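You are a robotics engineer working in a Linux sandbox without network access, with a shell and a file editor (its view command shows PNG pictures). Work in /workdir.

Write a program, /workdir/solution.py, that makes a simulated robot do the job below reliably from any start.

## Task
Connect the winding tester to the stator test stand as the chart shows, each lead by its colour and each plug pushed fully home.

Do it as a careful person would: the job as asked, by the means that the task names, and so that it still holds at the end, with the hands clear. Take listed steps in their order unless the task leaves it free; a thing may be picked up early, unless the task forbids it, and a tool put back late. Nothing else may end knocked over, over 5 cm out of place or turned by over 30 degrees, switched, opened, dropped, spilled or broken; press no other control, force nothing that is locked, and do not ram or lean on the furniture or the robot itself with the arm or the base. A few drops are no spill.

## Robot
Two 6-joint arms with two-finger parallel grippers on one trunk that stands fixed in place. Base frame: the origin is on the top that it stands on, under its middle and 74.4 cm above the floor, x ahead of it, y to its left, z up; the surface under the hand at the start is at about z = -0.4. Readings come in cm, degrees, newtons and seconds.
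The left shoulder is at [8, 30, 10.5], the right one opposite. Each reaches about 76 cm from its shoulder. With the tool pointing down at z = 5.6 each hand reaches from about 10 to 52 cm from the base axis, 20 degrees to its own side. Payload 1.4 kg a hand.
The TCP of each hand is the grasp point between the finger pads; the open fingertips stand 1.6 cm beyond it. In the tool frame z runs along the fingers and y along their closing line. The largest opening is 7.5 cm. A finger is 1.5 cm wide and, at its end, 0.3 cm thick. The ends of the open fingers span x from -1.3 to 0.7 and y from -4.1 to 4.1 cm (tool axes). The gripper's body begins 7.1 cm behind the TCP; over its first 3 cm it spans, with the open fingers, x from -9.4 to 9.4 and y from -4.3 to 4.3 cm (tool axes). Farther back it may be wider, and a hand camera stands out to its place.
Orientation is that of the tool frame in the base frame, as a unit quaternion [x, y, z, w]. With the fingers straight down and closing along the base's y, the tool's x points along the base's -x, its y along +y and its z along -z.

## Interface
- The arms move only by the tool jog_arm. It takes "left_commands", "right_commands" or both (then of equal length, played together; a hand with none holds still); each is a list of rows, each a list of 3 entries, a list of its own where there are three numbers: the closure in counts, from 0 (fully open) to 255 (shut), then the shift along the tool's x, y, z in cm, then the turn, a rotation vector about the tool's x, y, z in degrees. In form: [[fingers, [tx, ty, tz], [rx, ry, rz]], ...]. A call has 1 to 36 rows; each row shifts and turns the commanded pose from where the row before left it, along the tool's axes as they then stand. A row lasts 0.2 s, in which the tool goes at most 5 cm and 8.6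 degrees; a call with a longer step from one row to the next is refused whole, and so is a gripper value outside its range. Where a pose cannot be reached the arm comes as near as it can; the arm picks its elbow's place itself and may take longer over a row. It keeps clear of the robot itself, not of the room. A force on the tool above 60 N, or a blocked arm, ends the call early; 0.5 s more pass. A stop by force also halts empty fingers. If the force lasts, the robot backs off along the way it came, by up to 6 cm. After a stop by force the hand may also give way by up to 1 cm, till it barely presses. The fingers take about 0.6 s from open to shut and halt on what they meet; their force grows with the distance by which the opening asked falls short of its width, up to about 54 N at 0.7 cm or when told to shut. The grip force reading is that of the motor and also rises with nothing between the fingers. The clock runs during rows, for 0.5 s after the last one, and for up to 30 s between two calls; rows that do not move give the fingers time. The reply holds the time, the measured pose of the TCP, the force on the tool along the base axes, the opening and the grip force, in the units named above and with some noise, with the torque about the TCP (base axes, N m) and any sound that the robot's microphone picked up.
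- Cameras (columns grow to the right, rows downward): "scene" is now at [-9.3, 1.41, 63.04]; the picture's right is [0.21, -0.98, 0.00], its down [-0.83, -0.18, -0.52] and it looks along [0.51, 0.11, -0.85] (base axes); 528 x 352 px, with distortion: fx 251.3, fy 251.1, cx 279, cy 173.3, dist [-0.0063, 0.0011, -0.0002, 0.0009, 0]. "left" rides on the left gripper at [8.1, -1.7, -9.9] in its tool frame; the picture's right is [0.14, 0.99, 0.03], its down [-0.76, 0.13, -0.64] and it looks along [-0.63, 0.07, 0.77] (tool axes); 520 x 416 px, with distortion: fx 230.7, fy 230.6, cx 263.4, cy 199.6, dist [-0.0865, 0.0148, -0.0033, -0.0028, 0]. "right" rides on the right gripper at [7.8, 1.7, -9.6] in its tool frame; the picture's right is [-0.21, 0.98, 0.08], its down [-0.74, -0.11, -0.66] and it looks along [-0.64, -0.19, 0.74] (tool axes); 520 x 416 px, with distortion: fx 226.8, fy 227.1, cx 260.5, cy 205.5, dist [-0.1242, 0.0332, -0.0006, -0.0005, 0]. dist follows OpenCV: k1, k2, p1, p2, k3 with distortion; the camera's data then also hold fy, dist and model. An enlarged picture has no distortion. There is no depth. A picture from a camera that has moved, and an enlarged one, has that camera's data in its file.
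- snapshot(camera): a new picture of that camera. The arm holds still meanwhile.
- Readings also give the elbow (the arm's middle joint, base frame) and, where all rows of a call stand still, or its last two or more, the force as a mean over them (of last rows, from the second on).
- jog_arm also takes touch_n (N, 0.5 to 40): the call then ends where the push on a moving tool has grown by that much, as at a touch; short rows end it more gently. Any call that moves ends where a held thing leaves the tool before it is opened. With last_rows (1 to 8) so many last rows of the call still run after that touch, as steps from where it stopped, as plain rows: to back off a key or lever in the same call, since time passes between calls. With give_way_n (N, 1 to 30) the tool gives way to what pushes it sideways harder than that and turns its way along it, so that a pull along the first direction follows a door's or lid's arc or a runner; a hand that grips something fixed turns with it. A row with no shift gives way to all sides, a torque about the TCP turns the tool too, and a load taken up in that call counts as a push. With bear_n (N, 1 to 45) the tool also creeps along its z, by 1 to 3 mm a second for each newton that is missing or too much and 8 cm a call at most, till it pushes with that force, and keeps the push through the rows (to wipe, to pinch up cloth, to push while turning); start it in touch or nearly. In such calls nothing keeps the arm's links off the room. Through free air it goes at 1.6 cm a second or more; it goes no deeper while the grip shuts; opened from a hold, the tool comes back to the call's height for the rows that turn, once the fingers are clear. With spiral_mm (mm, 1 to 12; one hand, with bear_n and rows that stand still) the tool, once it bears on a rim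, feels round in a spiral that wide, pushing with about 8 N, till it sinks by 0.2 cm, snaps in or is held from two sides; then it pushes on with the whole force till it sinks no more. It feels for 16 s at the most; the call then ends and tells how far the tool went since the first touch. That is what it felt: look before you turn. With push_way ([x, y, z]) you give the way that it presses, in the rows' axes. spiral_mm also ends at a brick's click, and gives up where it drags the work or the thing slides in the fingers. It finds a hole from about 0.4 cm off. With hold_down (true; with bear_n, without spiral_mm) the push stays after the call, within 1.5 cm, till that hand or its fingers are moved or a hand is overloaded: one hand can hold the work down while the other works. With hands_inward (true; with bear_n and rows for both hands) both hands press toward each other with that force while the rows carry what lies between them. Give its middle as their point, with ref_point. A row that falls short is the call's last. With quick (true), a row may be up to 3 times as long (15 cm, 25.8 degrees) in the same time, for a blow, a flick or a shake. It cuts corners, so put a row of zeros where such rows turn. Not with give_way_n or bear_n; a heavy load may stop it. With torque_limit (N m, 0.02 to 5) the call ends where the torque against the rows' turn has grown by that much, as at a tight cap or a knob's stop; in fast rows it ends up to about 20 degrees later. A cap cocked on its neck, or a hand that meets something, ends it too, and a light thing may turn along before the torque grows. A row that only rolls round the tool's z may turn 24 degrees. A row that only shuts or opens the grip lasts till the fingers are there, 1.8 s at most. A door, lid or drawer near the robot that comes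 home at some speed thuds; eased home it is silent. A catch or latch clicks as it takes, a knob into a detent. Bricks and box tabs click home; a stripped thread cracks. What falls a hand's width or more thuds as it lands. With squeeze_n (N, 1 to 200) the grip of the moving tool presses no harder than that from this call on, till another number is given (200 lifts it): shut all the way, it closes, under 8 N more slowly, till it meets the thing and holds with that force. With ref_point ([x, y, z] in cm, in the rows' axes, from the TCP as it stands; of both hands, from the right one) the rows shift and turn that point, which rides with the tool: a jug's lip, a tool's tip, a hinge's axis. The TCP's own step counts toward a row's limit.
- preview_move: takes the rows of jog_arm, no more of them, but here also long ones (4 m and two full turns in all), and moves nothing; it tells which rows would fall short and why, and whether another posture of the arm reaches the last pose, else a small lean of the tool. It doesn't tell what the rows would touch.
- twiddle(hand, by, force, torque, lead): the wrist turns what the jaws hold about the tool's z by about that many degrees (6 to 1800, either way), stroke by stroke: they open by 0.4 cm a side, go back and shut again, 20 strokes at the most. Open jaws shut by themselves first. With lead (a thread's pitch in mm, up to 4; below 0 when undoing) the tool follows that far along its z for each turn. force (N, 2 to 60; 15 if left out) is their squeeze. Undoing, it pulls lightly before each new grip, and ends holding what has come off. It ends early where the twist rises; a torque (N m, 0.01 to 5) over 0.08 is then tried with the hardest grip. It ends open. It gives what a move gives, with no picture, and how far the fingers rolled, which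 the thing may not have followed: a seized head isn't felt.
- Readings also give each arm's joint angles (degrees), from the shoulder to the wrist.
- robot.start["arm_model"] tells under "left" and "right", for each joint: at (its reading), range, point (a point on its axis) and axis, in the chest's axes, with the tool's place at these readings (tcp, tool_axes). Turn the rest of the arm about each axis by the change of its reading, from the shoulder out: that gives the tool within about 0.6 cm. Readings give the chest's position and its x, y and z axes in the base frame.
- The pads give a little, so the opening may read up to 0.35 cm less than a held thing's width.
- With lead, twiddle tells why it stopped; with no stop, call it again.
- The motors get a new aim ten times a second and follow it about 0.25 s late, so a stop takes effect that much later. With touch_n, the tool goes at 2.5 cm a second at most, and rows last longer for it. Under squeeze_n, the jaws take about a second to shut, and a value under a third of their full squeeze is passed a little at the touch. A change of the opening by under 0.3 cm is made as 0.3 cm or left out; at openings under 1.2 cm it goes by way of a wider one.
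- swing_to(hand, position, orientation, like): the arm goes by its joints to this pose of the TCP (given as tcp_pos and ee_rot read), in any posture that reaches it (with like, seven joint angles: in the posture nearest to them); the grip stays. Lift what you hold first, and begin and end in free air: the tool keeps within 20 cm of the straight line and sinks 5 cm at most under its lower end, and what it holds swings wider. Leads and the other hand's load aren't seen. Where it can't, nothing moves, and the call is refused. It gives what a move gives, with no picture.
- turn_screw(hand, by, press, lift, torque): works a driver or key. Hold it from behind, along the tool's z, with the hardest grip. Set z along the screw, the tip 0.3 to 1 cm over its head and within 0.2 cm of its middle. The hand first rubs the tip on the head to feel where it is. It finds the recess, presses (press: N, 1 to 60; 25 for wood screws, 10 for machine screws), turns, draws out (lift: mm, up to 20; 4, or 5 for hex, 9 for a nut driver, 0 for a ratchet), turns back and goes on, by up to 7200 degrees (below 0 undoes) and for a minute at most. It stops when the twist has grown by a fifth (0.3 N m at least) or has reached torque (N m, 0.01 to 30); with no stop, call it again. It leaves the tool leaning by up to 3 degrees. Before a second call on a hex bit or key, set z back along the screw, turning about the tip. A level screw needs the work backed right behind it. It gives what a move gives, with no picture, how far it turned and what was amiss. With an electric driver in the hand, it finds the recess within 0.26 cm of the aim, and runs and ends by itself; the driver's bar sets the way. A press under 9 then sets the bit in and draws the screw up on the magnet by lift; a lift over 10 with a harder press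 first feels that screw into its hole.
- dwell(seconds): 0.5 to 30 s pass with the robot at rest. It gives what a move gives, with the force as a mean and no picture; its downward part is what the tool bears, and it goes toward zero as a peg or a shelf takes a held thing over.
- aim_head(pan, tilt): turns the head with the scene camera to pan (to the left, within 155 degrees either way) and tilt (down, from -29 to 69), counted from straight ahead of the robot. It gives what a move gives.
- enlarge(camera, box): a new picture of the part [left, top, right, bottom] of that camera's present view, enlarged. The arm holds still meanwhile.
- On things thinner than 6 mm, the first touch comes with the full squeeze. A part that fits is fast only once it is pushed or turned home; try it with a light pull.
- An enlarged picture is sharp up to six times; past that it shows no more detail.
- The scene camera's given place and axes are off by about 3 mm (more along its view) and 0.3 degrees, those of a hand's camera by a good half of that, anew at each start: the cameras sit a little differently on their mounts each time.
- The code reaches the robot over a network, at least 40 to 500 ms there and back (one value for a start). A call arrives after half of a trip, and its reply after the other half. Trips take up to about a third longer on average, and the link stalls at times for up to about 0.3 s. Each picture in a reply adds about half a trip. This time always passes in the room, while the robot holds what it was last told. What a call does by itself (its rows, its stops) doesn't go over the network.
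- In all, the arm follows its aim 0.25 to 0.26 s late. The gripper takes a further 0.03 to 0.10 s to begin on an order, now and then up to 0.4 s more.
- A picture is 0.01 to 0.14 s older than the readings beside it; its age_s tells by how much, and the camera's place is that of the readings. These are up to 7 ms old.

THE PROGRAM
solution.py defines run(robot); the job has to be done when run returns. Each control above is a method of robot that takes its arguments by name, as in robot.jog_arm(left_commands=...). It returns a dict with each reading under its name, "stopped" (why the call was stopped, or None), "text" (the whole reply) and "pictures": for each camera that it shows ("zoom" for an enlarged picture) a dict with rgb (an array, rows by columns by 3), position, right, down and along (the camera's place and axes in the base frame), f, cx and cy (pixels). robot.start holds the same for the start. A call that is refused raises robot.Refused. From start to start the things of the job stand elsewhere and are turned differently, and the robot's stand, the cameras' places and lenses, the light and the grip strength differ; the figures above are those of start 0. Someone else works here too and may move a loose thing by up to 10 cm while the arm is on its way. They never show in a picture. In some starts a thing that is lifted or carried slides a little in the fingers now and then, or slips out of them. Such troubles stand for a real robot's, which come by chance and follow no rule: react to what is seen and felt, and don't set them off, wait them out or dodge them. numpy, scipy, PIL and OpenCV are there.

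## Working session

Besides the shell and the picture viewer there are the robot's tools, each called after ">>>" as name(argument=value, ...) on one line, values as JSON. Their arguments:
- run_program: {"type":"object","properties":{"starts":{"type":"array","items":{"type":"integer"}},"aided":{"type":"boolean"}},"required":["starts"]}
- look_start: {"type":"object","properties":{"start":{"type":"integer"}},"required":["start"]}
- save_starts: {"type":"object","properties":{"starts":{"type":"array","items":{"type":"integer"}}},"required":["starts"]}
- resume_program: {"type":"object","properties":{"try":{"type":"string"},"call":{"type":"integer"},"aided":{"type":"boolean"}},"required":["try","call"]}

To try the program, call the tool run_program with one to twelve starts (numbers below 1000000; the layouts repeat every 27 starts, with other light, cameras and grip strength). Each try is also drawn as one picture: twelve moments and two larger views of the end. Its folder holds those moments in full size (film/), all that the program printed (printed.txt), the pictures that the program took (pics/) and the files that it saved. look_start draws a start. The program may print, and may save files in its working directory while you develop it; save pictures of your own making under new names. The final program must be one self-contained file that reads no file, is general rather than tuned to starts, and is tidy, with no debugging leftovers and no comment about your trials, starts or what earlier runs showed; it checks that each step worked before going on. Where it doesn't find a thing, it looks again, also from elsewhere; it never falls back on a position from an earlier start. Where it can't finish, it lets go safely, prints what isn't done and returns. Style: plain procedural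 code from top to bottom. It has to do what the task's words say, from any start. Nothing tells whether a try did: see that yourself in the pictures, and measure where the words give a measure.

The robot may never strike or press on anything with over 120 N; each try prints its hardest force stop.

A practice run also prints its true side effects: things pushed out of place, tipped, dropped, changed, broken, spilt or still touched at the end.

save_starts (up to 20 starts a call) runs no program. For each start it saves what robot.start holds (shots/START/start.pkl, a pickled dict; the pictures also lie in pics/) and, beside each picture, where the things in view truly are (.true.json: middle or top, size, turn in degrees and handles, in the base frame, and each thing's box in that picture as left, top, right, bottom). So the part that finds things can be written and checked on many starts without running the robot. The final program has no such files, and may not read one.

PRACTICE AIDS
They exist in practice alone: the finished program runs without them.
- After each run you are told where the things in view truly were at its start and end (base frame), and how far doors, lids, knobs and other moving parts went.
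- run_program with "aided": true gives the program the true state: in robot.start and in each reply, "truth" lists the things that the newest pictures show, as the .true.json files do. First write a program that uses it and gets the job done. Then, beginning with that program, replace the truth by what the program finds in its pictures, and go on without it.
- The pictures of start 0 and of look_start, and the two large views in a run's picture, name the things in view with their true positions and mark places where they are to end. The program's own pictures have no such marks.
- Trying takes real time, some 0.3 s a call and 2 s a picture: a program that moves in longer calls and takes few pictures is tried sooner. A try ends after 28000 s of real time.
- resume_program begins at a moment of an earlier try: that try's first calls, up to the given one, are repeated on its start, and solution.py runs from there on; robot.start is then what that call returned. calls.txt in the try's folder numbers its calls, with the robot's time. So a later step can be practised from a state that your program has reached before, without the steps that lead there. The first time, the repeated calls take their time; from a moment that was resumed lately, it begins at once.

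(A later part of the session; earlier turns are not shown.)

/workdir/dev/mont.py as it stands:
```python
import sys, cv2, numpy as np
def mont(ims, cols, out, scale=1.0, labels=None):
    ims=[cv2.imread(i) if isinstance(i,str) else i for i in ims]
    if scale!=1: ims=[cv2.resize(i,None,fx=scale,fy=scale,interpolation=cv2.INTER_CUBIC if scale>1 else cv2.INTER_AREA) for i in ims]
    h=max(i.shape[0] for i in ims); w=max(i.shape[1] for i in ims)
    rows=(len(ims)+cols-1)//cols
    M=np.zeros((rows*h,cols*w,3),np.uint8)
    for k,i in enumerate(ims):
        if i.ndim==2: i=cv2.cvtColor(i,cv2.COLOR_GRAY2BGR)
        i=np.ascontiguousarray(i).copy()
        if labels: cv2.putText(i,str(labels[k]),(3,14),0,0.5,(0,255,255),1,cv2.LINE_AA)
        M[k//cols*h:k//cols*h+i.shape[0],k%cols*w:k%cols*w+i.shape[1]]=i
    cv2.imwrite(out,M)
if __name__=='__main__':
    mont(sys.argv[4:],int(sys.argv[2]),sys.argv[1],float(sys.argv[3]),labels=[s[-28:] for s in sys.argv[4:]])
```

```bash
cd /workdir && cat parts/10_head.py parts/40_arms.py
```

```text
"""Connect the winding tester to the stator test stand as the chart shows.

Lengths are in cm and angles in degrees. A pose is a pair (position, 3 x 3 axes).
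The sizes of the things are nominal; the scale seen at the sockets multiplies them.
"""
import itertools
import re

import cv2
import numpy as np
from scipy import ndimage
from scipy.optimize import least_squares, linear_sum_assignment
from scipy.spatial.distance import cdist
from scipy.spatial.transform import Rotation

HANDS = ("left", "right")
OTHER = {"left": "right", "right": "left"}
SIDE = {"left": 1.0, "right": -1.0}
COLOURS = ("red", "yellow", "blue", "black", "green")
TINTS = {"red": (1.05, -0.1), "yellow": (0.17, -1.2), "blue": (-0.45, 0.55), "green": (-0.8, -0.55)}
UP = np.array([0.0, 0.0, 1.0])

SOCKET_PITCH = 4.445
SOCKET_HEIGHT = 3.89
DISC_RADIUS = 0.88
DEVICE_WIDTH = 24.0
DEVICE_DEPTH = 13.0
PANEL_HEIGHT = {"tester": 11.2, "stand": 7.4}
FOOT_HEIGHT = 1.5
STATOR_MIDDLE = np.array([7.95, 0.0, 8.1])
STATOR_RADIUS = 6.5
# The blocks that make up a device: front, rear, width and height. The stand has a panel, a foot, wires and the stator.
BLOCKS = {"tester": [(0, DEVICE_DEPTH, DEVICE_WIDTH, PANEL_HEIGHT["tester"])],
          "stand": [(0, 2.3, DEVICE_WIDTH, PANEL_HEIGHT["stand"]), (0, DEVICE_DEPTH, DEVICE_WIDTH, FOOT_HEIGHT),
                    (1.0, 3.5, 19.0, 10.0), (3.5, DEVICE_DEPTH, 2 * STATOR_RADIUS, STATOR_MIDDLE[2] + STATOR_RADIUS)]}
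PLUG_HALF = np.array([1.667, 0.695, 0.695])
PLUG_ROUNDING = 0.3
PIN_LENGTH = 1.76
CABLE_LENGTH = 46.0

FULL_OPENING = 7.5
FINGER_CORNER = np.array([0.5, 0.0, 1.5])
PAD = np.array([-0.2, 0.0, 1.05])
FINGER_RIDGES = np.array([(x, y, -1.0) for x in (0, -1) for y in (-0.33, 0.33)])
FINGER_SLOPE = ((0, 1.33, 3.1, 4.9, 5.64, 6.2, 6.6), (1.13, 2.43, 4.3, 5.93, 6.9, 8.2, 9.9))
FRICTION = np.array([0.35, 0.8, 0.85, 1.0, 0.55, 0.45])
STIFFNESS = np.radians([80.0, 80.0, 80.0, 10.0, 10.0, 10.0])
ARM_DOUBT = np.array([1.0, 1.0, 1.0, 2.5, 2.0, 2.5, 0.5, 0.4, 0.4, 0.15, 0.15, 0.15, 0.7, 0.7, 0.7])
STRAIGHT_ELBOW = 24.0
PARKED = (26.0, 42.0, 25.0)
BENCH_MIDDLE = (28.0, 0.0)
PLUGGING_TILT = 41.0
PLUGGING_PAD = np.array([-0.45, 0.0, 1.02])
PICK_OPENING = 2.6
HOVER = 5.5
FLEX = 0.03
MOST_STRAIN = 20.0
SNAG_LAG = 5.0
PULLING_LAG = 16.0
BRACING = 7.0
HEAVING = 14.0
MOST_STEPS = 45
HOLDING = 30.0
GENTLE_SQUEEZE = 6.0
FIRM_SQUEEZE = 18.0
FULL_SQUEEZE = 200.0
ENTERED = 0.75
FIRST_PUSH = 5.0
ENTERING_PUSH = 9.0
FIRM_PUSH = 17.0
HARD_PUSH = 27.0
BEARING_DOWN = 12.0
TWISTS = (0, 15, -15, 15, -15, 15, -15, 0)
HOLE_SEARCH = ((0, 0), (0, 0), (0.1, -0.05), (0, 0.14), (0, -0.13), (-0.1, 0), (0, 0.3), (0, -0.27), (0, 0.45), (0, 0.6))

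HEAD_POSES = ((0, 55), (0, 46), (15, 62), (-15, 62))
MAP_X = (4.0, 64.0)
MAP_Y = (-56.0, 54.0)
MAP_RES = 10.0
PRINT_RES = 20.0
PIXEL_ORIGIN = 0.5


# ---------------------------------------------------------------- geometry

def unit(v):
    return np.asarray(v, float) / np.linalg.norm(v, axis=-1, keepdims=True)


def turn(vector):
    return Rotation.from_rotvec(np.radians(vector)).as_matrix()


def turn_vector(axes):
    return np.degrees(Rotation.from_matrix(axes).as_rotvec())


def heading(direction):
    return np.degrees(np.arctan2(direction[1], direction[0]))


def wrap(angle):
    return (angle + 180.0) % 360.0 - 180.0


def chain(outer, inner):
    return outer[0] + outer[1] @ inner[0], outer[1] @ inner[1]


def invert(pose):
    return -pose[1].T @ pose[0], pose[1].T


def place(pose, points):
    return pose[0] + np.asarray(points, float) @ pose[1].T


def nudge(pose, change):
    """The pose shifted along and turned about its own axes."""
    return chain(pose, (np.asarray(change[:3], float), turn(change[3:])))


def gap(pose, goal):
    """Shift and turn, in the outer axes, that lead from the pose to the goal."""
    return np.r_[goal[0] - pose[0], turn_vector(goal[1] @ pose[1].T)]


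# ---------------------------------------------------------------- pictures

def as_view(picture):
    axes = np.array([picture["right"], picture["down"], picture["along"]], float).T
    return {"image": np.asarray(picture["rgb"], np.float32),
            "pose": (np.array(picture["position"], float), Rotation.from_matrix(axes).as_matrix()),
            "f": np.array([picture["f"], picture.get("fy", picture["f"])], float),
            "centre": np.array([picture["cx"], picture["cy"]], float) - PIXEL_ORIGIN,
            "dist": picture.get("dist")}


def project(view, points):
    local = (np.asarray(points, float) - view["pose"][0]) @ view["pose"][1]
    depth = np.maximum(local[..., 2], 1e-3)
    x, y = np.clip(local[..., 0] / depth, -50, 50), np.clip(local[..., 1] / depth, -50, 50)
    if view["dist"] is not None:
        k1, k2, p1, p2, k3 = view["dist"]
        r2 = np.minimum(x * x + y * y, 3.0)
        radial = 1 + r2 * (k1 + r2 * (k2 + r2 * k3))
        x, y = (x * radial + 2 * p1 * x * y + p2 * (r2 + 2 * x * x),
                y * radial + p1 * (r2 + 2 * y * y) + 2 * p2 * x * y)
    return np.stack([x, y], -1) * view["f"] + view["centre"]


def resample(view, points):
    """The picture's colours at a grid of points, and how far inside the picture each lies."""
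    pixels = project(view, points).astype(np.float32)
    rows, columns = view["image"].shape[:2]
    inside = np.minimum(pixels, [columns - 1, rows - 1] - pixels).min(-1)
    pixels = np.clip(pixels, -2, max(rows, columns) + 2)
    image = cv2.remap(view["image"], pixels, None, cv2.INTER_CUBIC, borderMode=cv2.BORDER_REPLICATE)
    return np.clip(image, 0, 255), inside


def sample(image, pixels):
    """Bilinear samples at an array of (column, row) pairs."""
    pixels = np.asarray(pixels, np.float32)
    flat = pixels.reshape(-1, pixels.shape[-2], 2)
    values = cv2.remap(image, flat, None, cv2.INTER_LINEAR, borderMode=cv2.BORDER_REPLICATE)
    return values.reshape(pixels.shape[:-1] + image.shape[2:])


def blur(image, sigma):
    return cv2.GaussianBlur(image, (0, 0), sigma)


def map_points(height):
    x, y = np.meshgrid(np.arange(MAP_X[1], MAP_X[0], -1 / MAP_RES),
                       np.arange(MAP_Y[1], MAP_Y[0], -1 / MAP_RES), indexing="ij")
    return np.stack([x, y, np.full_like(x, height)], -1)


def map_pixels(points):
    points = np.asarray(points, float)
    return np.stack([MAP_Y[1] - points[..., 1], MAP_X[1] - points[..., 0]], -1) * MAP_RES


def table_map(views, height):
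    """The pictures laid together on a level plane, as if seen from above."""
    points = map_points(height)
    image = np.zeros(points.shape, np.float32)
    best = np.full(points.shape[:2], -1e9)
    for view in views:
        part, inside = resample(view, points)
        image[inside > best] = part[inside > best]
        best = np.maximum(best, inside)
    return image, best > 0


def peak_offset(before, at, after):
    """Where the parabola through three samples peaks, counted from the middle one."""
    return np.clip(0.5 * (after - before) / np.maximum(2 * at - before - after, 1e-9), -1, 1)


def circle(count):
    angles = np.arange(count) * 2 * np.pi / count
    return np.stack([np.cos(angles), np.sin(angles)], -1)


# ---------------------------------------------------------------- the arms
# Each arm has the maker's model, in which rows are commanded, and a fitted one,
# which tells where the hand truly is among the things that the head camera has seen.

def read_pose(reply, hand):
    return np.array(reply[f"{hand}_tcp_pos"], float), Rotation.from_quat(reply[f"{hand}_ee_rot"]).as_matrix()


def new_arm(start, hand):
    given = start["arm_model"][hand]
    chest = np.array(start["chest position"], float), np.array(start["chest axes"], float).T
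    moving = np.linalg.norm(given["axis"], axis=1) > 0.5
    tool = np.array(given["tcp"], float), Rotation.from_matrix(np.transpose(given["tool_axes"])).as_matrix()
    model = {"at": np.array(given["at"])[moving], "range": np.array(given["range"])[moving],
             "points": place(chest, given["point"])[moving],
             "axes": unit(np.array(given["axis"])[moving] @ chest[1].T), "tool": chain(chest, tool)}
    model["range"][2, 0] = STRAIGHT_ELBOW
    return {"model": model, "fitted": model, "moving": moving, "sightings": [],
            "mount": chain(invert(read_pose(start, hand)), as_view(start["pictures"][hand])["pose"]),
            "aim": model["at"], "lead": np.outer([-1, 1], FRICTION), "gauged": False,
            "opening": FULL_OPENING, "held": None, "most_lag": SNAG_LAG, "tried": [], "middles": []}


def link_frames(model, joints):
    """For rows of joint angles: the tool's poses, and each joint's places and axes."""
    joints = np.atleast_2d(joints)
    position, axes = np.zeros((len(joints), 3)), np.eye(3)
    anchors, hinges = [], []
    for axis, point, angles in zip(model["axes"], model["points"], (joints - model["at"]).T):
        anchors.append(position + axes @ point)
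        axes = axes @ turn(np.outer(angles, axis))
        hinges.append(axes @ axis)
        position = anchors[-1] - axes @ point
    return chain((position, axes), model["tool"]), np.array(anchors), np.array(hinges)


def forward(model, joints):
    """For rows of joint angles: the tool's positions, its axes, and their change with each joint."""
    (position, axes), anchors, hinges = link_frames(model, joints)
    shifts = np.radians(np.cross(hinges, position - anchors))
    return position, axes, np.concatenate([shifts, hinges], -1).transpose(1, 2, 0)


def pose_at(model, joints):
    position, axes, _ = forward(model, joints)
    return position[0], axes[0]


def solve(model, poses):
    """Joint angles for a list of tool poses, and how many degrees each keeps from the joints' limits."""
    positions, axes = np.array([pose[0] for pose in poses]), np.array([pose[1] for pose in poses])
    joints = np.tile(model["at"], (len(poses), 1))
    low, high = model["range"].T
    for _ in range(30):
        position, turned, rates = forward(model, joints)
        error = np.c_[positions - position, turn_vector(axes @ turned.transpose(0, 2, 1))]
        if np.abs(error).max() < 1e-3:
            break
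        back = rates.transpose(0, 2, 1)
        step = np.linalg.solve(back @ rates + 1e-4 * np.eye(6), back @ error[..., None])[..., 0]
        joints = joints + step / np.maximum(np.abs(step).max(1, keepdims=True) / 20, 1)
        joints = np.c_[np.clip(joints, low, high)[:, :5], wrap(joints[:, 5])]
    room = np.minimum(joints - low, high - joints).min(1)
    return joints, np.where(np.abs(error).max(1) < 0.05, room, -90.0)


def read_joints(cell, hand):
    """The joint readings, sharpened by the finer reading of the tool's position."""
    arm = cell[hand]
    joints = np.array(cell["reply"][f"{hand}_joint angles"], float)[arm["moving"]]
    position, _, rates = forward(arm["model"], joints)
    return joints + np.linalg.pinv(rates[0, :3]) @ (read_pose(cell["reply"], hand)[0] - position[0])


def tool_pose(cell, hand):
    return pose_at(cell[hand]["fitted"], read_joints(cell, hand))


def hand_axes(yaw, tilt, lean=0.0):
    """Fingers down, their sloping side facing yaw, their tips swung forward by tilt and leftward by lean."""
    return turn([0, 0, yaw]) @ turn([lean, 0, 0]) @ turn([0, 180 - tilt, 0])


def add_sighting(cell, hand, camera):
    """Refits the arm's model to one more sighting of where its camera truly is."""
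    arm = cell[hand]
    arm["sightings"].append((read_joints(cell, hand), chain(camera, invert(arm["mount"]))))
    joints, tools = zip(*arm["sightings"])

    def fitted(errors):
        model, shift = arm["model"], errors[6:9]
        return {**model, "at": model["at"] - errors[:6], "points": model["points"] + shift,
                "tool": nudge((model["tool"][0] + shift, model["tool"][1]), errors[9:])}

    def misfit(errors):
        position, axes, _ = forward(fitted(errors), joints)
        shifts = np.array([tool[0] for tool in tools]) - position
        turns = turn_vector(np.array([tool[1] for tool in tools]) @ axes.transpose(0, 2, 1))
        return np.r_[np.arcsinh(np.r_[shifts / 0.15, turns / 0.4]).ravel(), errors / ARM_DOUBT]

    fit = least_squares(misfit, np.zeros(15))
    note("arm fit", hand, fit.x, fit.cost)  #DBG
    arm["fitted"] = fitted(fit.x)


def rows_through(arm, aims):
    poses = list(zip(*forward(arm["model"], [arm["aim"], *aims])[:2]))
    closure = round(255 * (1 - arm["opening"] / FULL_OPENING))
    steps = [chain(invert(before), after) for before, after in zip(poses, poses[1:])]
    return [[closure, shift.round(6).tolist(), turn_vector(axes).round(6).tolist()] for shift, axes in steps]


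def jog(cell, hand, aims, **options):
    """Gives the arm these aims, one a row. False if the robot refused, stopped it or let it fall short."""
    arm = cell[hand]
    for first in range(0, len(aims), 36):
        part = aims[first:first + 36]
        try:
            reply = cell["reply"] = cell["robot"].jog_arm(**{f"{hand}_commands": rows_through(arm, part)}, **options)
        except cell["robot"].Refused:
            note("!! REFUSED")  #DBG
            return False
        cell["snaps"] += "snap" in str(reply.get("heard"))
        for l in [l for l in reply["text"].splitlines() if not l.startswith(("left_", "right_", "chest", "head", "time", "stops so")) and "allow a turn" not in l and "so far" not in l]: note("SAYS", l)  #DBG
        short = re.search(r"out of reach.*?row (\d+)", reply["text"])
        if reply["stopped"]:
            note("STOPPED", hand, reply["stopped"])  #DBG
            for each in HANDS:
                cell[each].update(aim=read_joints(cell, each), gauged=False)
            return False
        if short:
            arm.update(aim=np.mean([arm["aim"], *part][int(short[1]) - 1:int(short[1]) + 1], axis=0), gauged=False)
            return False
        arm["aim"] = part[-1]
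    note("    drive", hand[0], len(aims), "q", read_joints(cell, hand).round(), "lead", aims[-1] - read_joints(cell, hand), "tcp", reply[hand + "_tcp_pos"], "F", reply[hand + "_contact_force"], "w", reply[hand + "_width"])  #DBG
    return True


def paced(arm, path, pace):
    """Aims, pace cm apart, that lead from the present one through these joint angles."""
    aims = []
    for first, last in zip([arm["aim"], *path], path):
        position, axes, _ = forward(arm["model"], np.linspace(first, last, 60))
        turns = np.linalg.norm(turn_vector(axes[1:] @ axes[:-1].transpose(0, 2, 1)), axis=1)
        cost = np.r_[0, np.cumsum(np.maximum(np.linalg.norm(np.diff(position, axis=0), axis=1) / pace,
                                             turns / min(7.5, 3 * pace)) + 1e-9)]
        marks = np.linspace(0, cost[-1], int(np.ceil(cost[-1])) + 1)[1:]
        aims.extend(first + np.outer(np.interp(marks, cost, np.linspace(0, 1, 60)), last - first))
    return aims


def drive(cell, hand, path, pace=3.0, rest=0):
    """Leads the arm's aim through these joint angles and rests some rows. False if the robot stopped it."""
    aims = [cell[hand]["aim"], *paced(cell[hand], path, pace)]
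    return jog(cell, hand, aims[1:] + aims[-1:] * rest)


def carry(cell, hand, path, pace):
    """Like drive, in short stages. Where the lead holds the hand back, the hand gives way and stops."""
    arm = cell[hand]
    aims = [arm["aim"], *paced(arm, path, pace)]
    stage = max(round(4.5 / pace), 2)
    for first in range(1, len(aims), stage):
        if not jog(cell, hand, aims[first:first + stage]):
            return False
        if np.abs(arm["aim"] - read_joints(cell, hand)).max() > arm["most_lag"]:
            note("!! SNAG", (arm["aim"] - read_joints(cell, hand)).round())  #DBG
            jog(cell, hand, aims[max(first - stage - 1, 0):first + stage][::-1])
            return False
    return True


def set_fingers(cell, hand, opening, squeeze=FULL_SQUEEZE):
    """Opens or shuts the fingers and tells the width that they come to."""
    cell[hand]["opening"] = opening
    jog(cell, hand, 4 * [cell[hand]["aim"]], squeeze_n=squeeze)
    return cell["reply"][f"{hand}_width"]


def leads(arm, ways):
    """How far the aim has to run ahead of each joint that is to turn this way (-1, 0 or 1)."""
    return arm["lead"].mean(0) + ways * (arm["lead"][1] - arm["lead"][0]) / 2


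def strained(arm, joints, point, force, ways=0):
    """The aim beyond these joint angles that makes a point of the tool bear on something with this force."""
    _, axes, rates = forward(arm["fitted"], joints)
    beyond = rates[0].T @ np.r_[np.degrees(force), np.cross(axes[0] @ point, force)] / 100 / STIFFNESS
    beyond /= max(np.abs(beyond).max() / MOST_STRAIN, 1)
    return np.clip(joints + beyond + leads(arm, ways), *(arm["model"]["range"] + [1, -1]).T)


def relax(cell, hand, share=1.0, pace=2.0):
    """Brings the arm's aim back to where the arm is, or by a share of the way there."""
    arm = cell[hand]
    return drive(cell, hand, [arm["aim"] + share * (read_joints(cell, hand) + leads(arm, 0) - arm["aim"])], pace, rest=1)


def move(cell, hand, path, pace=3.0):
    """Like drive, but makes up for the joints' friction."""
    corners = np.array([read_joints(cell, hand), *path])
    ways = np.clip(np.diff(corners, axis=0) / 0.3, -1, 1)
    aims = corners + leads(cell[hand], 0.85 * np.r_[ways[:1], ways])
    return carry(cell, hand, aims, pace) if cell[hand]["held"] else drive(cell, hand, aims, pace, rest=2)


def settle(cell, hand, goal, within, free):
    """Creeps up on these joint angles till no joint leaves the tool off by more than within cm.

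    What is left over in free air tells the joints' friction in this posture."""
    arm = cell[hand]
    levers = np.maximum(np.linalg.norm(forward(arm["model"], goal)[2][0, :3], axis=0), 0.1)
    for _ in range(2):
        before = read_joints(cell, hand)
        ways = np.sign(goal - before) * (np.abs(goal - before) * levers > within)
        if not ways.any():
            break
        aim = np.where(ways, goal, before) + leads(arm, ways)
        if not drive(cell, hand, [before + leads(arm, 0), aim], rest=3):
            break
        ahead = aim - read_joints(cell, hand)
        note("  settle", hand, goal - before, "->", goal - read_joints(cell, hand), "lead", ahead)  #DBG
        for row, way in enumerate((-1, 1)):
            learnt = np.clip(ahead, way * FRICTION - 1.0, way * FRICTION + 1.0)
            arm["lead"][row] += np.where(free & (ways == way), 0.8 * (learnt - arm["lead"][row]), 0)


def gauge(cell, hand):
    """Rocks all joints in free air to learn their friction and where the robot's aim lies."""
    arm = cell[hand]
    middle, rock = arm["aim"], 4.0 * np.array([1, 1, -1, 1, 1, 1])
    behind = []
    for way in (1, -1):
        if not drive(cell, hand, [middle - way * rock / 2, middle + way * rock], pace=1.0, rest=3):
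            return
        behind.append(arm["aim"] - read_joints(cell, hand))
    arm.update(aim=arm["aim"] - np.mean(behind, axis=0), gauged=True,
               lead=np.outer([-1, 1], np.abs(behind[0] - behind[1]) / 2))
    note("gauge", hand, np.mean(behind, axis=0), arm["lead"][1])  #DBG


# ---------------------------------------------------------------- keeping clear

def hand_cloud(arm, opening):
    """Points on the fingers, the gripper's body, its motor and its camera, in the tool's frame."""
    points = []
    for up in np.arange(0, 6.7, 1.1):
        ahead = np.interp(up, *FINGER_SLOPE)
        points += [(FINGER_CORNER[0] - along, side * (opening / 2 + 0.3 + 0.33 * up), FINGER_CORNER[2] - up)
                   for along in (0, ahead / 2, ahead) for side in (-1, 1)]
    points += itertools.product((-9.4, -6, -3, 0), (-4.6, 0, 4.6), (-5.5, -9.5))
    points += [(3.3 * x - 4.4, 3.3 * y, z) for x, y in circle(6) for z in (-14, -20)]
    points += list(place(arm["mount"], list(itertools.product((-1.6, 1.6), (-1.6, 1.6), (0, -2.6)))))
    return np.array(points, float)


def on_device(device, points):
    """Where points lie that are given in nominal sizes, from the middle of the panel's lower edge."""
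    return place(device["pose"], (np.asarray(points) - SOCKET_HEIGHT * UP) * device["scale"])


def device_boxes(device):
    """Boxes (pose, low corner, high corner) that hold a device and the plugs in it."""
    boxes = [([front, -width / 2, 0], [rear, width / 2, top]) for front, rear, width, top in BLOCKS[device["kind"]]]
    for colour in device["plugged"]:
        socket = np.array([0, (2 - device["sockets"][colour]) * SOCKET_PITCH, SOCKET_HEIGHT])
        boxes.append((socket - PLUG_HALF * [2, 1, 1], socket + PLUG_HALF * [0, 1, 1]))
    return [(device["pose"], *((np.array(box) - SOCKET_HEIGHT * UP) * device["scale"])) for box in boxes]


def box_distance(box, points):
    local = place(invert(box[0]), points)
    beyond = np.maximum(box[1] - local, local - box[2])
    return np.linalg.norm(np.maximum(beyond, 0), axis=-1) + np.minimum(beyond.max(-1), 0)


def room_at(cell, points):
    """How far points are from the devices, the trunk and the arms' feet."""
    distances = [box_distance(box, points) for device in cell["devices"].values() for box in device_boxes(device)]
    distances.append(np.linalg.norm(points[..., :2], axis=-1) - 7.0)
    for hand in HANDS:
        foot = cell[hand]["model"]["points"][0]
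        distances.append(np.maximum(np.linalg.norm((points - foot)[..., :2], axis=-1) - 6.5, points[..., 2] - 16))
    return np.min(distances, axis=0)


def arm_cloud(arm, joints, opening):
    """For rows of joint angles, balls (centres and radii) that stand for the links, the hand and its plug."""
    (position, axes), anchors, hinges = link_frames(arm["fitted"], joints)
    cloud = hand_cloud(arm, opening)
    if arm["held"]:
        cloud = np.r_[cloud, place(arm["held"], [[PLUG_HALF[0] + PIN_LENGTH, 0, 0]])]
    wrist_motor = anchors[4] + 2.8 * hinges[4] * np.sign((anchors[4] - anchors[5])[0] @ hinges[4, 0])
    links = np.concatenate([np.linspace(anchors[2], anchors[3], 8), anchors[4:], [wrist_motor]]).transpose(1, 0, 2)
    return (np.concatenate([position[:, None] + cloud @ axes.transpose(0, 2, 1), links], axis=1),
            np.r_[np.zeros(len(cloud)), np.linspace(6.5, 4.0, 8), 4.0, 4.0, 4.4])


def clearance(cell, hand, joints, opening):
    """For rows of joint angles, how near the arm and its plug come to anything but the bench."""
    other = cell[OTHER[hand]]
    centres, radii = arm_cloud(cell[hand], joints, opening)
    beside = arm_cloud(other, read_joints(cell, OTHER[hand]), other["opening"])
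    return np.minimum((room_at(cell, centres) - radii).min(1), cloud_gap((centres, radii), beside))


def cloud_gap(moving, standing):
    """For each posture of one arm, how near it comes to any of the other's, allowing for the space between the balls."""
    others, radii = standing[0].reshape(-1, 3), np.tile(standing[1], len(standing[0]))
    return np.array([(cdist(centres, others) - moving[1][:, None] - radii).min() - 2.0 for centres in moving[0]])


def shifted(pose, shift):
    return pose[0] + shift, pose[1]


def travel(cell, hand, goal, pace=3.5):
    """Takes the tool to a pose, on the lowest way that keeps clear. False if it didn't get there.

    A held plug goes over the cables, so that its pin doesn't scoop one up."""
    arm = cell[hand]
    here, now = tool_pose(cell, hand), read_joints(cell, hand)
    best = -np.inf, None
    for rise, back in ((4 if arm["held"] else 0, 0), (3, 0), (2, 4), (7, 0), (6, 7), (12, 0), (12, 7), (18, 0), (0, 0)):
        top = min(here[0][2], goal[0][2]) + rise
        vias = [shifted(pose, [-back, 0, max(top - pose[0][2], 0)]) for pose in (here, goal)] if rise else []
        path, room = solve(arm["fitted"], vias + [goal])
        if room[-1] < 0:
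            return False
        path[room < 0] = np.clip(path[room < 0], *(arm["model"]["range"] + [3, -3]).T)
        fine = np.concatenate([np.linspace(first, last, 25) for first, last in zip([now, *path], path)])
        clear = clearance(cell, hand, fine, arm["opening"])
        heights = forward(arm["fitted"], fine)[0][:, 2]
        spare = min(clear.min() - min(2.5, clear[0], clear[-1]),
                    heights.min() - min(cell["table"] + 6, heights[0], heights[-1])) - 0.7 * (room.min() < 0)
        if spare > best[0]:
            best = spare, path
        if spare > -0.3:
            break
    note("  travel", hand, best[0], rise, room.min(), goal[0])  #DBG
    return best[0] > -2.0 and move(cell, hand, best[1], pace)


def glide(cell, hand, goal, pace=1.5, within=None):
    """Takes the tool to a pose in a straight line. False if it didn't get there."""
    here = tool_pose(cell, hand)
    change = gap(here, goal)
    count = int(max(np.linalg.norm(change[:3]) / 5, np.linalg.norm(change[3:]) / 10)) + 1
    path, room = solve(cell[hand]["fitted"], [(here[0] + share * change[:3], turn(share * change[3:]) @ here[1])
                                              for share in np.arange(1, count + 1) / count])
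    if room.min() < 0 or not move(cell, hand, path, pace):
        return False
    if within:
        settle(cell, hand, path[-1], within, goal[0][2] > cell["table"] + 3)
    return True


def park(cell, hand):
    """Takes a hand up and out of the head camera's view of the work."""
    goal = np.array(PARKED) * [1, SIDE[hand], 1], hand_axes(30 * SIDE[hand], 35)
    if np.linalg.norm(tool_pose(cell, hand)[0] - goal[0]) > 5:
        travel(cell, hand, goal, 4.5)
    if not cell[hand]["gauged"]:
        gauge(cell, hand)
```

```bash
cd /workdir && cat parts/70_plugging.py
```

```text
# ---------------------------------------------------------------- plugging in
# A tip is the place of the pin's end, counted from the socket's mouth in the panel's axes.
# A plug in a socket is "short" till it snaps "home". If it later looks loose it is "doubted", till a push has "proved" it.

def pin_end(cell):
    return np.array([(PLUG_HALF[0] + PIN_LENGTH) * cell["scale"], 0.0, 0.0])


def tool_for(cell, hand, mouth, tip):
    """The tool's pose that holds the plug square to the panel with its pin's end at tip."""
    return chain(chain(mouth, (tip - pin_end(cell), np.eye(3))), invert(cell[hand]["held"]))


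def joints_for(cell, hand, mouth, tip):
    return solve(cell[hand]["fitted"], [tool_for(cell, hand, mouth, tip)])[0][0]


def sight_socket(cell, hand, device, colour):
    """The pose of the socket's mouth and the held plug's tip, as the hand's camera sees them."""
    panel = sight_panel(cell, hand, device)
    if not panel:
        return None, None
    mouth = socket_pose(device, colour, panel)
    return mouth, place(chain(invert(mouth), chain(tool_pose(cell, hand), cell[hand]["held"])), pin_end(cell))


def socket_pose(device, colour, panel):
    return chain(panel, (socket_places(device)[device["sockets"][colour]], np.eye(3)))


def measure_held(cell, hand, colour):
    """Measures where the plug sits in the fingers. False if it doesn't sit as it was taken.

    An outline that isn't midway between the fingers, where clearly seen plugs were, has strayed onto a finger."""
    arm, tool = cell[hand], tool_pose(cell, hand)
    arm["held"][0][1] = np.median(arm["middles"] or [0.0])
    guess = chain(tool, arm["held"])
    view = close_up(cell, hand, guess[0], 5)
    for sideways, search in ((0.3, 0.6), (0.01, 0.4)):
        pose, quality = fit_plug(cell, view, colour, guess, [0.4, sideways, 0.3, 0.3, 0.05, 0.05], search)
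        note("held", colour, chain(invert(guess), pose)[0], quality, chain(invert(pose), tool)[0] - plugging_grip(cell)[0])  #DBG
        if abs(place(invert(guess), pose[0])[1]) < (0.1 if colour == "black" else 0.2) + 0.12 * (not arm["middles"]):
            break
    if quality < 0.15 or not holds_plug(cell, hand, square=True):
        return False
    arm["held"] = chain(invert(tool), fit_pitch(cell, view, pose))
    if quality > 0.6 and colour != "black":
        arm["middles"].append(arm["held"][0][1])
    ahead, _, above, _, pitch, _ = gap(plugging_grip(cell), invert(arm["held"]))
    note("sits", True, ahead, above, pitch)  #DBG
    return -1.35 < ahead < 1.0 and above < 0.72 and abs(pitch) < 10


def inward_rates(arm, joints, mouth):
    """How many degrees each joint turns for a cm that the plug goes in."""
    return np.linalg.solve(forward(arm["fitted"], joints)[2][0], np.r_[mouth[1][:, 0], 0, 0, 0])


def inward_ways(cell, hand, mouth):
    """From -1 to 1, which way each joint turns as the pin enters."""
    return np.clip(inward_rates(cell[hand], joints_for(cell, hand, mouth, np.zeros(3)), mouth) / 0.03, -1, 1)


def run_up(cell, hand, mouth, tip):
    """Backs off and brings the pin's end to tip, each joint turning the way it will turn going in."""
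    arm, goal = cell[hand], joints_for(cell, hand, mouth, tip)
    ways = inward_ways(cell, hand, mouth)
    back = goal - ways * np.maximum(0.6 * np.abs(inward_rates(arm, goal, mouth)), 0.7)
    path = [read_joints(cell, hand) + leads(arm, -ways), back + leads(arm, -ways), back + leads(arm, ways)]
    return drive(cell, hand, path + list(np.linspace(back, goal, 4)[1:] + leads(arm, ways)), 1.5, rest=1)


def line_up(cell, hand, device, colour, mouth, wanted, trim):
    """Brings the pin's end to the wanted tip by eye, correcting the trim of the aim. Tells the mouth's pose, or None."""
    for _ in range(4):
        if not run_up(cell, hand, mouth, wanted + trim):
            return None
        mouth, tip = sight_socket(cell, hand, device, colour)
        if not mouth:
            return None
        note("line", tip - wanted)  #DBG
        trim -= (0.9 if np.linalg.norm(tip - wanted) > 0.35 else 0.55) * (tip - wanted)
        if np.linalg.norm((tip - wanted) * [0.3, 1, 1]) < 0.15:
            break
    return mouth


def twisting(arm, pin, tool, force, down):
    """Aims that twist the tool to and fro about a pin while they push it on and down with these forces."""
    grip = chain(invert(pin), tool)
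    path, room = solve(arm["fitted"], [chain(nudge(pin, [0, 0, 0, roll, 0, 0]), grip) for roll in TWISTS])
    return [strained(arm, joints if spare >= 0 else path[0], invert(grip)[0], pin[1] @ [force, 0, -down])
            for joints, spare in zip(path, room)]


def shove(cell, hand, mouth, tip, force, down):
    """Pushes the plug on with this force and twists it, so that the pin doesn't bind.

    Bearing down on it as well keeps the device from sliding on the bench."""
    tip = tip + [0.15, 0, 0]
    pin = chain(mouth, (tip - [max(tip[0] / 2, 0.2), 0, 0], np.eye(3)))
    return drive(cell, hand, twisting(cell[hand], pin, tool_for(cell, hand, mouth, tip), force, down), 2.5, rest=1)


def pinches(hand, stand, arounds):
    """Holds on the rim of the stator's core, so many degrees from its top toward the hand's side."""
    for around, tilt, askew in itertools.product(arounds, range(50, 101, 5), (0, 5, 10)):
        axes = stand["pose"][1] @ hand_axes(SIDE[hand] * (askew - 90), tilt)
        rim = on_device(stand, STATOR_MIDDLE + turn([-SIDE[hand] * around, 0, 0]) @ UP * (STATOR_RADIUS - 1))
        yield {"tool": (rim - axes @ FINGER_CORNER, axes), "opening": FULL_OPENING,
               "way": unit([-1, 0, -0.6]), "merit": 2 - askew / 15 - abs(around - tilt + 90) / 150}


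def presses(hand, device, tops, aside):
    """Holds with the tips of the shut fingers on these points of a device, best in line with the socket."""
    for top, yaw, tilt, spin in itertools.product(tops, range(0, 121, 12), range(10, 81, 7), range(-60, 61, 20)):
        axes = hand_axes(-SIDE[hand] * yaw, tilt) @ turn([0, 0, spin])
        if (FINGER_RIDGES @ axes[2]).min() > 0.1:
            yield {"tool": (on_device(device, top) - axes @ FINGER_CORNER, axes), "opening": 0.0,
                   "way": unit([-0.1, 0, -1]), "merit": -0.6 * axes[2, 2] - abs(top[1] - aside) / 30}


def ways_to_hold(hand, device, colour):
    aside = (2 - device["sockets"][colour]) * SOCKET_PITCH
    if device["kind"] == "stand":
        tops = [*(STATOR_MIDDLE + [[0, 0, STATOR_RADIUS], [1.5, 0, STATOR_RADIUS]]), (9, 10.3 * SIDE[hand], FOOT_HEIGHT)]
        return [*pinches(hand, device, range(-10, 61, 10)), *presses(hand, device, tops, aside)]
    asides = np.unique(np.clip(aside + SIDE[hand] * np.array([0, 4.5, 9]), -9, 9))
    return list(presses(hand, device, itertools.product((6.5, 10.5), asides, [PANEL_HEIGHT["tester"]]), aside))


def bearing_aim(arm, joints, device, hold, push_force):
    """The aim that bears on the device as hard as the hold allows without outdoing a push on the panel."""
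    return strained(arm, joints, FINGER_CORNER, device["pose"][1] @ hold["way"] * min(push_force / -hold["way"][0], HOLDING))


def best_hold(cell, hand, device, holds, beside):
    """Merit and hold of the best one that keeps clear of the other arm, at ease and strained. Else 0 and None."""
    arm = cell[hand]
    joints, room = solve(arm["fitted"], [hold["tool"] for hold in holds])
    room = np.minimum(room, 3 + solve(arm["fitted"], [shifted(hold["tool"], 3.5 * UP) for hold in holds])[1])
    best = 0.0, None
    for index in sorted(np.flatnonzero(room > 4), key=lambda index: -holds[index]["merit"]):
        hold = holds[index]
        if hold["merit"] + 1 < best[0]:
            break
        centres, radii = arm_cloud(arm, joints[index], hold["opening"])
        bearing = arm_cloud(arm, bearing_aim(arm, joints[index], device, hold, 14), 0.0)
        apart = min(cloud_gap((centres, radii), beside[0])[0], 1.0 + 0.6 * cloud_gap(bearing, beside[-1])[0])
        fingers = place(invert(hold["tool"]), centres)[..., 2] > -5.3
        easy = min((room[index] - 3) / 6, (apart + 0.5) / 3, (room_at(cell, centres) - radii)[~fingers].min() / 1.6, 1)
        if easy > 0.25 and easy + hold["merit"] > best[0]:
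            best = easy + hold["merit"], hold
            hold["dbg"] = f"z{hold['tool'][0][2]:.0f}r{room[index]:.0f}a{apart:.1f}c{(room_at(cell, centres) - radii)[~fingers].min():.1f}s{np.abs(bearing_aim(arm, joints[index], device, hold, 14) - joints[index]).max():.0f}", joints[index].round()  #DBG
    note("hold", hand, best[0], best[1] and (best[1]["dbg"], best[1]["way"]))  #DBG
    return best


def choose_hold(cell, hand, device, colour, working):
    """Merit and hold for this hand on the device, while the other's tool works at the socket of this colour."""
    pusher, mouth = cell[OTHER[hand]], socket_pose(device, colour, device["pose"])
    beside = [arm_cloud(pusher, twisting(pusher, mouth, working, force, down)[:3], 2 * PLUG_HALF[1])
              for force, down in ((0, 0), (FIRM_PUSH, BEARING_DOWN))]
    return best_hold(cell, hand, device, ways_to_hold(hand, device, colour), beside)


def take_hold(cell, hand, hold):
    """Brings the fingers to a hold on a device and shuts them, lower down if they miss. False if they don't have it."""
    cell[hand]["opening"] = hold["opening"]
    for lower in (0.0, 0.5, 1.0) if travel(cell, hand, shifted(hold["tool"], 3.5 * UP)) else ():
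        if not glide(cell, hand, shifted(hold["tool"], -lower * UP), 0.7, within=hold["opening"] and 0.2):
            break
        note("pinch", tool_pose(cell, hand)[0] - hold["tool"][0])  #DBG
        if set_fingers(cell, hand, 0.0) > hold["opening"] - 4:
            return True
        set_fingers(cell, hand, hold["opening"])
    return False


def leave_hold(cell, hand, hold):
    set_fingers(cell, hand, hold["opening"])
    glide(cell, hand, shifted(tool_pose(cell, hand), 3.5 * UP))
    park(cell, hand)


def plugging_hand(cell, device, colour):
    """The hand that is to plug this lead in, so that the other can hold the device."""
    mouth = socket_pose(device, colour, device["pose"])
    tools = [chain(nudge(mouth, [-back, 0, 0, 0, 0, 0]), plugging_grip(cell)) for back in (5.5, 2, -1)]
    merits = {}
    for hand in HANDS:
        room = solve(cell[hand]["fitted"], tools)[1].min()
        holding = choose_hold(cell, OTHER[hand], device, colour, tools[1])[0] if room > 0 else 0
        merits[hand] = min(room / 12, 1) + holding / 5 - np.linalg.norm(mouth[0] - cell[hand]["model"]["points"][0]) / 100
    note("hands", colour, device["kind"], merits)  #DBG
    return max(HANDS, key=merits.get)


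def bear(cell, hand, device, hold, push_force):
    arm = cell[hand]
    aim = bearing_aim(arm, solve(arm["fitted"], [hold["tool"]])[0][0], device, hold, push_force)
    if np.abs(aim - arm["aim"]).max() < 0.1: return True  #DBG
    ok = drive(cell, hand, [aim], 1.0, rest=1); note("bear", push_force, device["pose"][1].T @ (place(tool_pose(cell, hand), FINGER_CORNER) - place(hold["tool"], FINGER_CORNER)), cell["reply"][hand + "_contact_force"]); return ok  #DBG
    return np.allclose(aim, arm["aim"]) or drive(cell, hand, [aim], 1.0, rest=1)


def push(cell, hand, device, colour, most, hold=None):
    """Twists the plug on with the least force that keeps it going, and with less than has made the device slide.

    Tells whether it snaps "home", is "stuck", has "slipped" in the fingers, is "beside" the hole or is "unseen"."""
    snaps, force, stalls, state = cell["snaps"], FIRST_PUSH, 0, "stuck"
    mouth, tip = sight_socket(cell, hand, device, colour)
    if not mouth:
        return "unseen"
    first, deepest, entered, resting = tip, tip[0], tip[0] > ENTERED, mouth
    for _ in range(40):
        bears = device["bears"][bool(hold)]
        limit = min(most, bears) if entered else np.clip(bears, FIRST_PUSH, ENTERING_PUSH)
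        force = min(force, limit)
        down = entered * min(force + 5 * (bears < FIRM_PUSH), BEARING_DOWN)
        if (stalls > 2 * entered or limit < FIRST_PUSH and most < HARD_PUSH
                or hold and not bear(cell, OTHER[hand], device, hold, force) or not shove(cell, hand, mouth, tip, force, down)):
            break
        was = mouth  #DBG
        mouth, tip = sight_socket(cell, hand, device, colour)
        if mouth: note("PUSH", colour, device["kind"], round(force), tip, gap(was, mouth)[[0, 1, 5]], turn_vector(mouth[1].T @ chain(tool_pose(cell, hand), cell[hand]["held"])[1]).round(1), "first", first)  #DBG
        if cell["snaps"] > snaps: note("SNAP", colour, device["kind"], f"{force:.0f}x{_ + 1}")  #DBG
        if not mouth:
            break
        slide = resting[1][:, 0] * max(place(invert(resting), mouth[0])[0] - FLEX * force, 0)
        if np.linalg.norm(slide) > 0.25:
            note("!! slid", round(force), round(np.linalg.norm(slide), 1))  #DBG
            resting, device["pose"] = shifted(resting, slide), shifted(device["pose"], slide)
            device["bears"][bool(hold)] = max(0.75 * force, 2.0)
        entered |= tip[0] > ENTERED
        if cell["snaps"] > snaps or tip[0] > PIN_LENGTH + 0.8 or np.linalg.norm((tip - first)[1:]) > 0.35 + 0.55 * entered:
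            state = "slipped"
            break
        if tip[0] > deepest + 0.07:
            deepest, stalls = tip[0], 0
        else:
            stalls, force = stalls + (force >= limit), force + 2
    for share, each in itertools.product((0.2, 0.25, 0.33, 0.5, 1) if hold else (), HANDS):
        relax(cell, each, share)
    relax(cell, hand)
    if cell["snaps"] == snaps: note("!!" if entered else "miss", state, round(force))  #DBG
    return "home" if cell["snaps"] > snaps else state if entered else "beside"


def find_hole(cell, hand, device, colour):
    """Feeds the pin into the socket and pushes it on, drawing back after each miss. Tells how the last push ends."""
    snaps, trim = cell["snaps"], np.zeros(3)
    mouth, _ = sight_socket(cell, hand, device, colour)
    if not mouth or not glide(cell, hand, tool_for(cell, hand, mouth, np.array([-1.3, 0, 0])), 1.0):
        return "beside"
    for aside, up in HOLE_SEARCH:
        wanted = np.array([-0.85, SIDE[hand] * aside, up + 0.1])
        mouth = line_up(cell, hand, device, colour, mouth, wanted, trim)
        if not mouth:
            break
        inside = joints_for(cell, hand, mouth, wanted + trim + [1.3, 0, 0])
        drive(cell, hand, [inside + leads(cell[hand], inward_ways(cell, hand, mouth))], 0.25, rest=1)
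        note("FED", colour, device["kind"], hand, wanted)  #DBG
        state = "home" if cell["snaps"] > snaps else push(cell, hand, device, colour, FIRM_PUSH)
        if state != "beside":
            return state
    return "beside"


def press_hard(cell, hand, device, colour):
    """Like push, up to the full force, while the other hand holds the device if it can."""
    device["pose"] = level(sight_panel(cell, hand, device) or device["pose"])
    _, hold = choose_hold(cell, OTHER[hand], device, colour, tool_pose(cell, hand))
    held = hold and take_hold(cell, OTHER[hand], hold) and hold
    note("touch" if held else "!! no hold", hold and (tool_pose(cell, OTHER[hand])[0] - hold["tool"][0], hold["way"])); snapshot(cell, "scene")  #DBG
    state = push(cell, hand, device, colour, HARD_PUSH, held)
    if hold:
        leave_hold(cell, OTHER[hand], hold)
    return state


def leave_socket(cell, hand, device):
    relax(cell, hand)
    set_fingers(cell, hand, PICK_OPENING)
    cell[hand]["held"] = None
    glide(cell, hand, shifted(tool_pose(cell, hand), device["pose"][1] @ [-2.5, 0, 4.5]))


def plug_in(cell, hand, device, colour):
    """Takes the held plug to its socket and pushes it in. False if it isn't home."""
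    before = shifted(tool_for(cell, hand, socket_pose(device, colour, device["pose"]), np.array([-2.0, 0, 0])), 2.5 * UP)
    if not travel(cell, hand, before, 2.5) or not measure_held(cell, hand, colour):
        note("!! not held")  #DBG
        return False
    state = find_hole(cell, hand, device, colour)
    if state in ("beside", "unseen"):
        relax(cell, hand)
        glide(cell, hand, shifted(tool_pose(cell, hand), -1.5 * device["pose"][1][:, 0]))
        glide(cell, hand, before)
        return False
    if state == "stuck":
        state = press_hard(cell, hand, device, colour)
    device["plugged"][colour] = "home" if state == "home" else "short"
    note("PLUGGED", colour, device["kind"], state == "home")  #DBG
    leave_socket(cell, hand, device)
    return state == "home"


def press_again(cell, hand, device, colour):
    """Takes a new grip on a plug that seems to stand out of its socket and pushes it in. False if it isn't home."""
    arm, wanted, state = cell[hand], np.array([1.2, 0, 0]), "unseen"
    plug = wanted - pin_end(cell), np.eye(3)
    grip = chain(plug, plugging_grip(cell))
    arm["opening"] = PICK_OPENING
    note("== AGAIN", colour, device["kind"], device["plugged"][colour])  #DBG
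    if not travel(cell, hand, chain(socket_pose(device, colour, device["pose"]), shifted(grip, [-2.5, 0, 4.5]))):
        return False
    arm["held"], trim = invert(plugging_grip(cell)), np.zeros(3)
    mouth, _ = sight_socket(cell, hand, device, colour)
    for tip in (wanted + 2 * UP, wanted):
        mouth = (mouth and glide(cell, hand, tool_for(cell, hand, mouth, tip + trim), 1.0)
                 and line_up(cell, hand, device, colour, mouth, tip, trim))
    if mouth and feels_plug(cell, hand):
        set_fingers(cell, hand, 0.0)
        mouth = sight_socket(cell, hand, device, colour)[0] or mouth
        arm["held"] = chain(invert(tool_pose(cell, hand)), chain(mouth, plug))
        state = push(cell, hand, device, colour, FIRM_PUSH)
        if state == "stuck":
            state = press_hard(cell, hand, device, colour) if device["plugged"][colour] == "short" else "home"
    elif mouth and cell["reply"][f"{hand}_width"] < 0.7:
        del device["plugged"][colour]
    if state == "home":
        device["plugged"][colour] = "home" if device["plugged"][colour] == "short" else "proved"
    note("PLUGGED", colour, device["kind"], state == "home")  #DBG
    leave_socket(cell, hand, device)
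    return state == "home"
```

```bash
cd /workdir && ls runs/040_start45 runs/040_start45/pics | head -150 | tr '\n' ' '; cat dev/build.py; cat dev/prelude.py; cat dev/f.sh; cat dev/pics.py
```

```text
runs/040_start45: calls.txt cell_184.pkl film film.png kept.pkl log.txt map_0052.jpg map_0082.jpg map_0112.jpg map_0138.jpg map_0184.jpg pics printed.txt solution.py  runs/040_start45/pics: 000_left.json 000_left.png 000_right.json 000_right.png 000_scene.json 000_scene.png 010_scene.json 010_scene.png 011_zoom.json 011_zoom.png 012_zoom.json 012_zoom.png 013_zoom.json 013_zoom.png 014_zoom.json 014_zoom.png 015_zoom.json 015_zoom.png 016_zoom.json 016_zoom.png 017_zoom.json 017_zoom.png 018_zoom.json 018_zoom.png 021_scene.json 021_scene.png 022_zoom.json 022_zoom.png 023_zoom.json 023_zoom.png 025_scene.json 025_scene.png 027_left.json 027_left.png 030_left.json 030_left.png 032_left.json 032_left.png 035_left.json 035_left.png 037_left.json 037_left.png 041_right.json 041_right.png 044_right.json 044_right.png 046_right.json 046_right.png 049_right.json 049_right.png 051_right.json 051_right.png 054_zoom.json 054_zoom.png 055_zoom.json 055_zoom.png 056_zoom.json 056_zoom.png 057_zoom.json 057_zoom.png 058_zoom.json 058_zoom.png 059_zoom.json 059_zoom.png 060_zoom.json 060_zoom.png 061_zoom.json 061_zoom.png 062_zoom.json 062_zoom.png 064_zoom.json 064_zoom.png 065_zoom.json 065_zoom.png 066_zoom.json 066_zoom.png 067_zoom.json 067_zoom.png 068_zoom.json 068_zoom.png 072_zoom.json 072_zoom.png 077_zoom.json 077_zoom.png 082_zoom.json 082_zoom.png 084_left.json 084_left.png 089_zoom.json 089_zoom.png 090_zoom.json 090_zoom.png 091_zoom.json 091_zoom.png 092_zoom.json 092_zoom.png 094_zoom.json 094_zoom.png 095_zoom.json 095_zoom.png 096_zoom.json 096_zoom.png 097_zoom.json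 097_zoom.png 098_zoom.json 098_zoom.png 099_zoom.json 099_zoom.png 100_zoom.json 100_zoom.png 101_zoom.json 101_zoom.png 103_zoom.json 103_zoom.png 104_zoom.json 104_zoom.png 107_zoom.json 107_zoom.png 112_zoom.json 112_zoom.png 117_zoom.json 117_zoom.png 119_left.json 119_left.png 124_zoom.json 124_zoom.png 125_zoom.json 125_zoom.png 126_zoom.json 126_zoom.png 127_zoom.json 127_zoom.png 128_zoom.json import sys,glob
# build.py [final | dev] [file.py ...] ["python line" ...]
args=sys.argv[1:]
s=''.join(open(f).read() for f in sorted(glob.glob('/workdir/parts/*.py')))
if 'final' in args: s=''.join(l for l in s.splitlines(True) if not l.rstrip().endswith('#DBG')).rstrip()+'\n'
else:
    s+=''.join(open(f).read() for f in args if f.endswith('.py'))
    s+=open('/workdir/dev/prelude.py').read()
    s+=''.join(a+'\n' for a in args if '=' in a)
compile(s,'solution.py','exec'); open('/workdir/solution.py','w').write(s); print(args,len(s.splitlines()),'lines')


import pickle as _pk, time as _tm, traceback as _tb
np.set_printoptions(precision=2,suppress=True,linewidth=250)
STAT={'calls':0,'pics':0}; _KEPT=[]; _ST={'t':0.0,'truth':{}}
def _fmt(a): return f'{a:.2f}' if isinstance(a,(float,np.floating)) else str(a)
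def note(*a):
    _ST['f'].write(f"[{STAT['calls']} {_ST['t']:.0f}s] "+' '.join(_fmt(x) for x in a)+'\n'); _ST['f'].flush()
def _slim(x):
    if isinstance(x,dict): return {k:_slim(v) for k,v in x.items() if k!='image'}
    return x
def keep(kind,**k): _KEPT.append(dict(_slim(k),kind=kind,call=STAT['calls']))
class _Proxy:
    def __init__(s,r): s._r=r; s.start=r.start; s.Refused=r.Refused
    def __getattr__(s,n):
        def f(**k):
            STAT['calls']+=1
            o=getattr(s._r,n)(**k); _ST['t']=o.get('time_s',_ST['t'])
            STAT['pics']+=bool(o.get('pictures'))
            T=o.get('truth')
            if T and o.get('pictures'): _ST['truth']=T['things'] if isinstance(T,dict) else T
            return o
        return f

_run=run
def run(robot):
    _ST['f']=open('log.txt','w'); t=_tm.time()
    try: _run(_Proxy(robot))
    except Exception: note(_tb.format_exc()); print(_tb.format_exc()[-600:])
    note('END real',_tm.time()-t,'cpu',_tm.process_time())
    _pk.dump(_KEPT,open('kept.pkl','wb'))
MAXR=[99]
def checkpoint(cell):
    STAT['round']=STAT.get('round',0)+1
    note('#### ROUND',STAT['round'],{k:d['plugged'] for k,d in cell['devices'].items()})
    _pk.dump({k:v for k,v in cell.items() if k not in('robot','maps')},open(f"cell_{STAT['calls']}.pkl",'wb'))
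    return STAT['round']>MAXR[0]
def keep_map(image): cv2.imwrite(f"map_{STAT['calls']:04d}.jpg",image[...,::-1].astype(np.uint8))
def amend(**k): _KEPT[-1].update(k)
ONLY=[]; FIRST=[]
#!/bin/bash
awk -F'[[ ]' -v a=$2 -v b=$3 '{if ($0 ~ /^\[[0-9]+ /) c=$2+0} c>=a && c<=b' runs/$1/log.txt | grep -vE "settle|hold |hands|seat|follow [ts]${4:+|$4}" | sed -E 's/  +/ /g; s/np.float64//g; s/ [0-9]+s\]/]/; s/\. / /g' | cut -c1-170
import sys,glob,os
sys.path.insert(0,'/workdir/dev')
from mont import mont
import cv2,numpy as np
# pics.py run cols scale call call ... (r suffix: turn by 180)
d=sys.argv[1]
calls=[int(l.split()[0]) for l in open(d+'/calls.txt') if 'snap' in l or 'enl' in l]
F=sorted([f for f in glob.glob(d+'/pics/*.png') if not os.path.basename(f).startswith('000_')],key=lambda f:int(os.path.basename(f).split('_')[0]))
ims=[];labs=[]
for a in sys.argv[4:]:
    r=a.endswith('r'); a=a.rstrip('r'); lo,hi=(map(int,a.split('-')) if '-' in a else (int(a),int(a)))
    for c in calls:
        if lo<=c<=hi and calls.index(c)<len(F):
            im=cv2.imread(F[calls.index(c)]); im=(255*(im/255)**.75).astype(np.uint8); ims.append(im[::-1,::-1] if r else im); labs.append(c)
mont(ims,int(sys.argv[2]),'/workdir/view/m2.png',float(sys.argv[3]),labs)
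```

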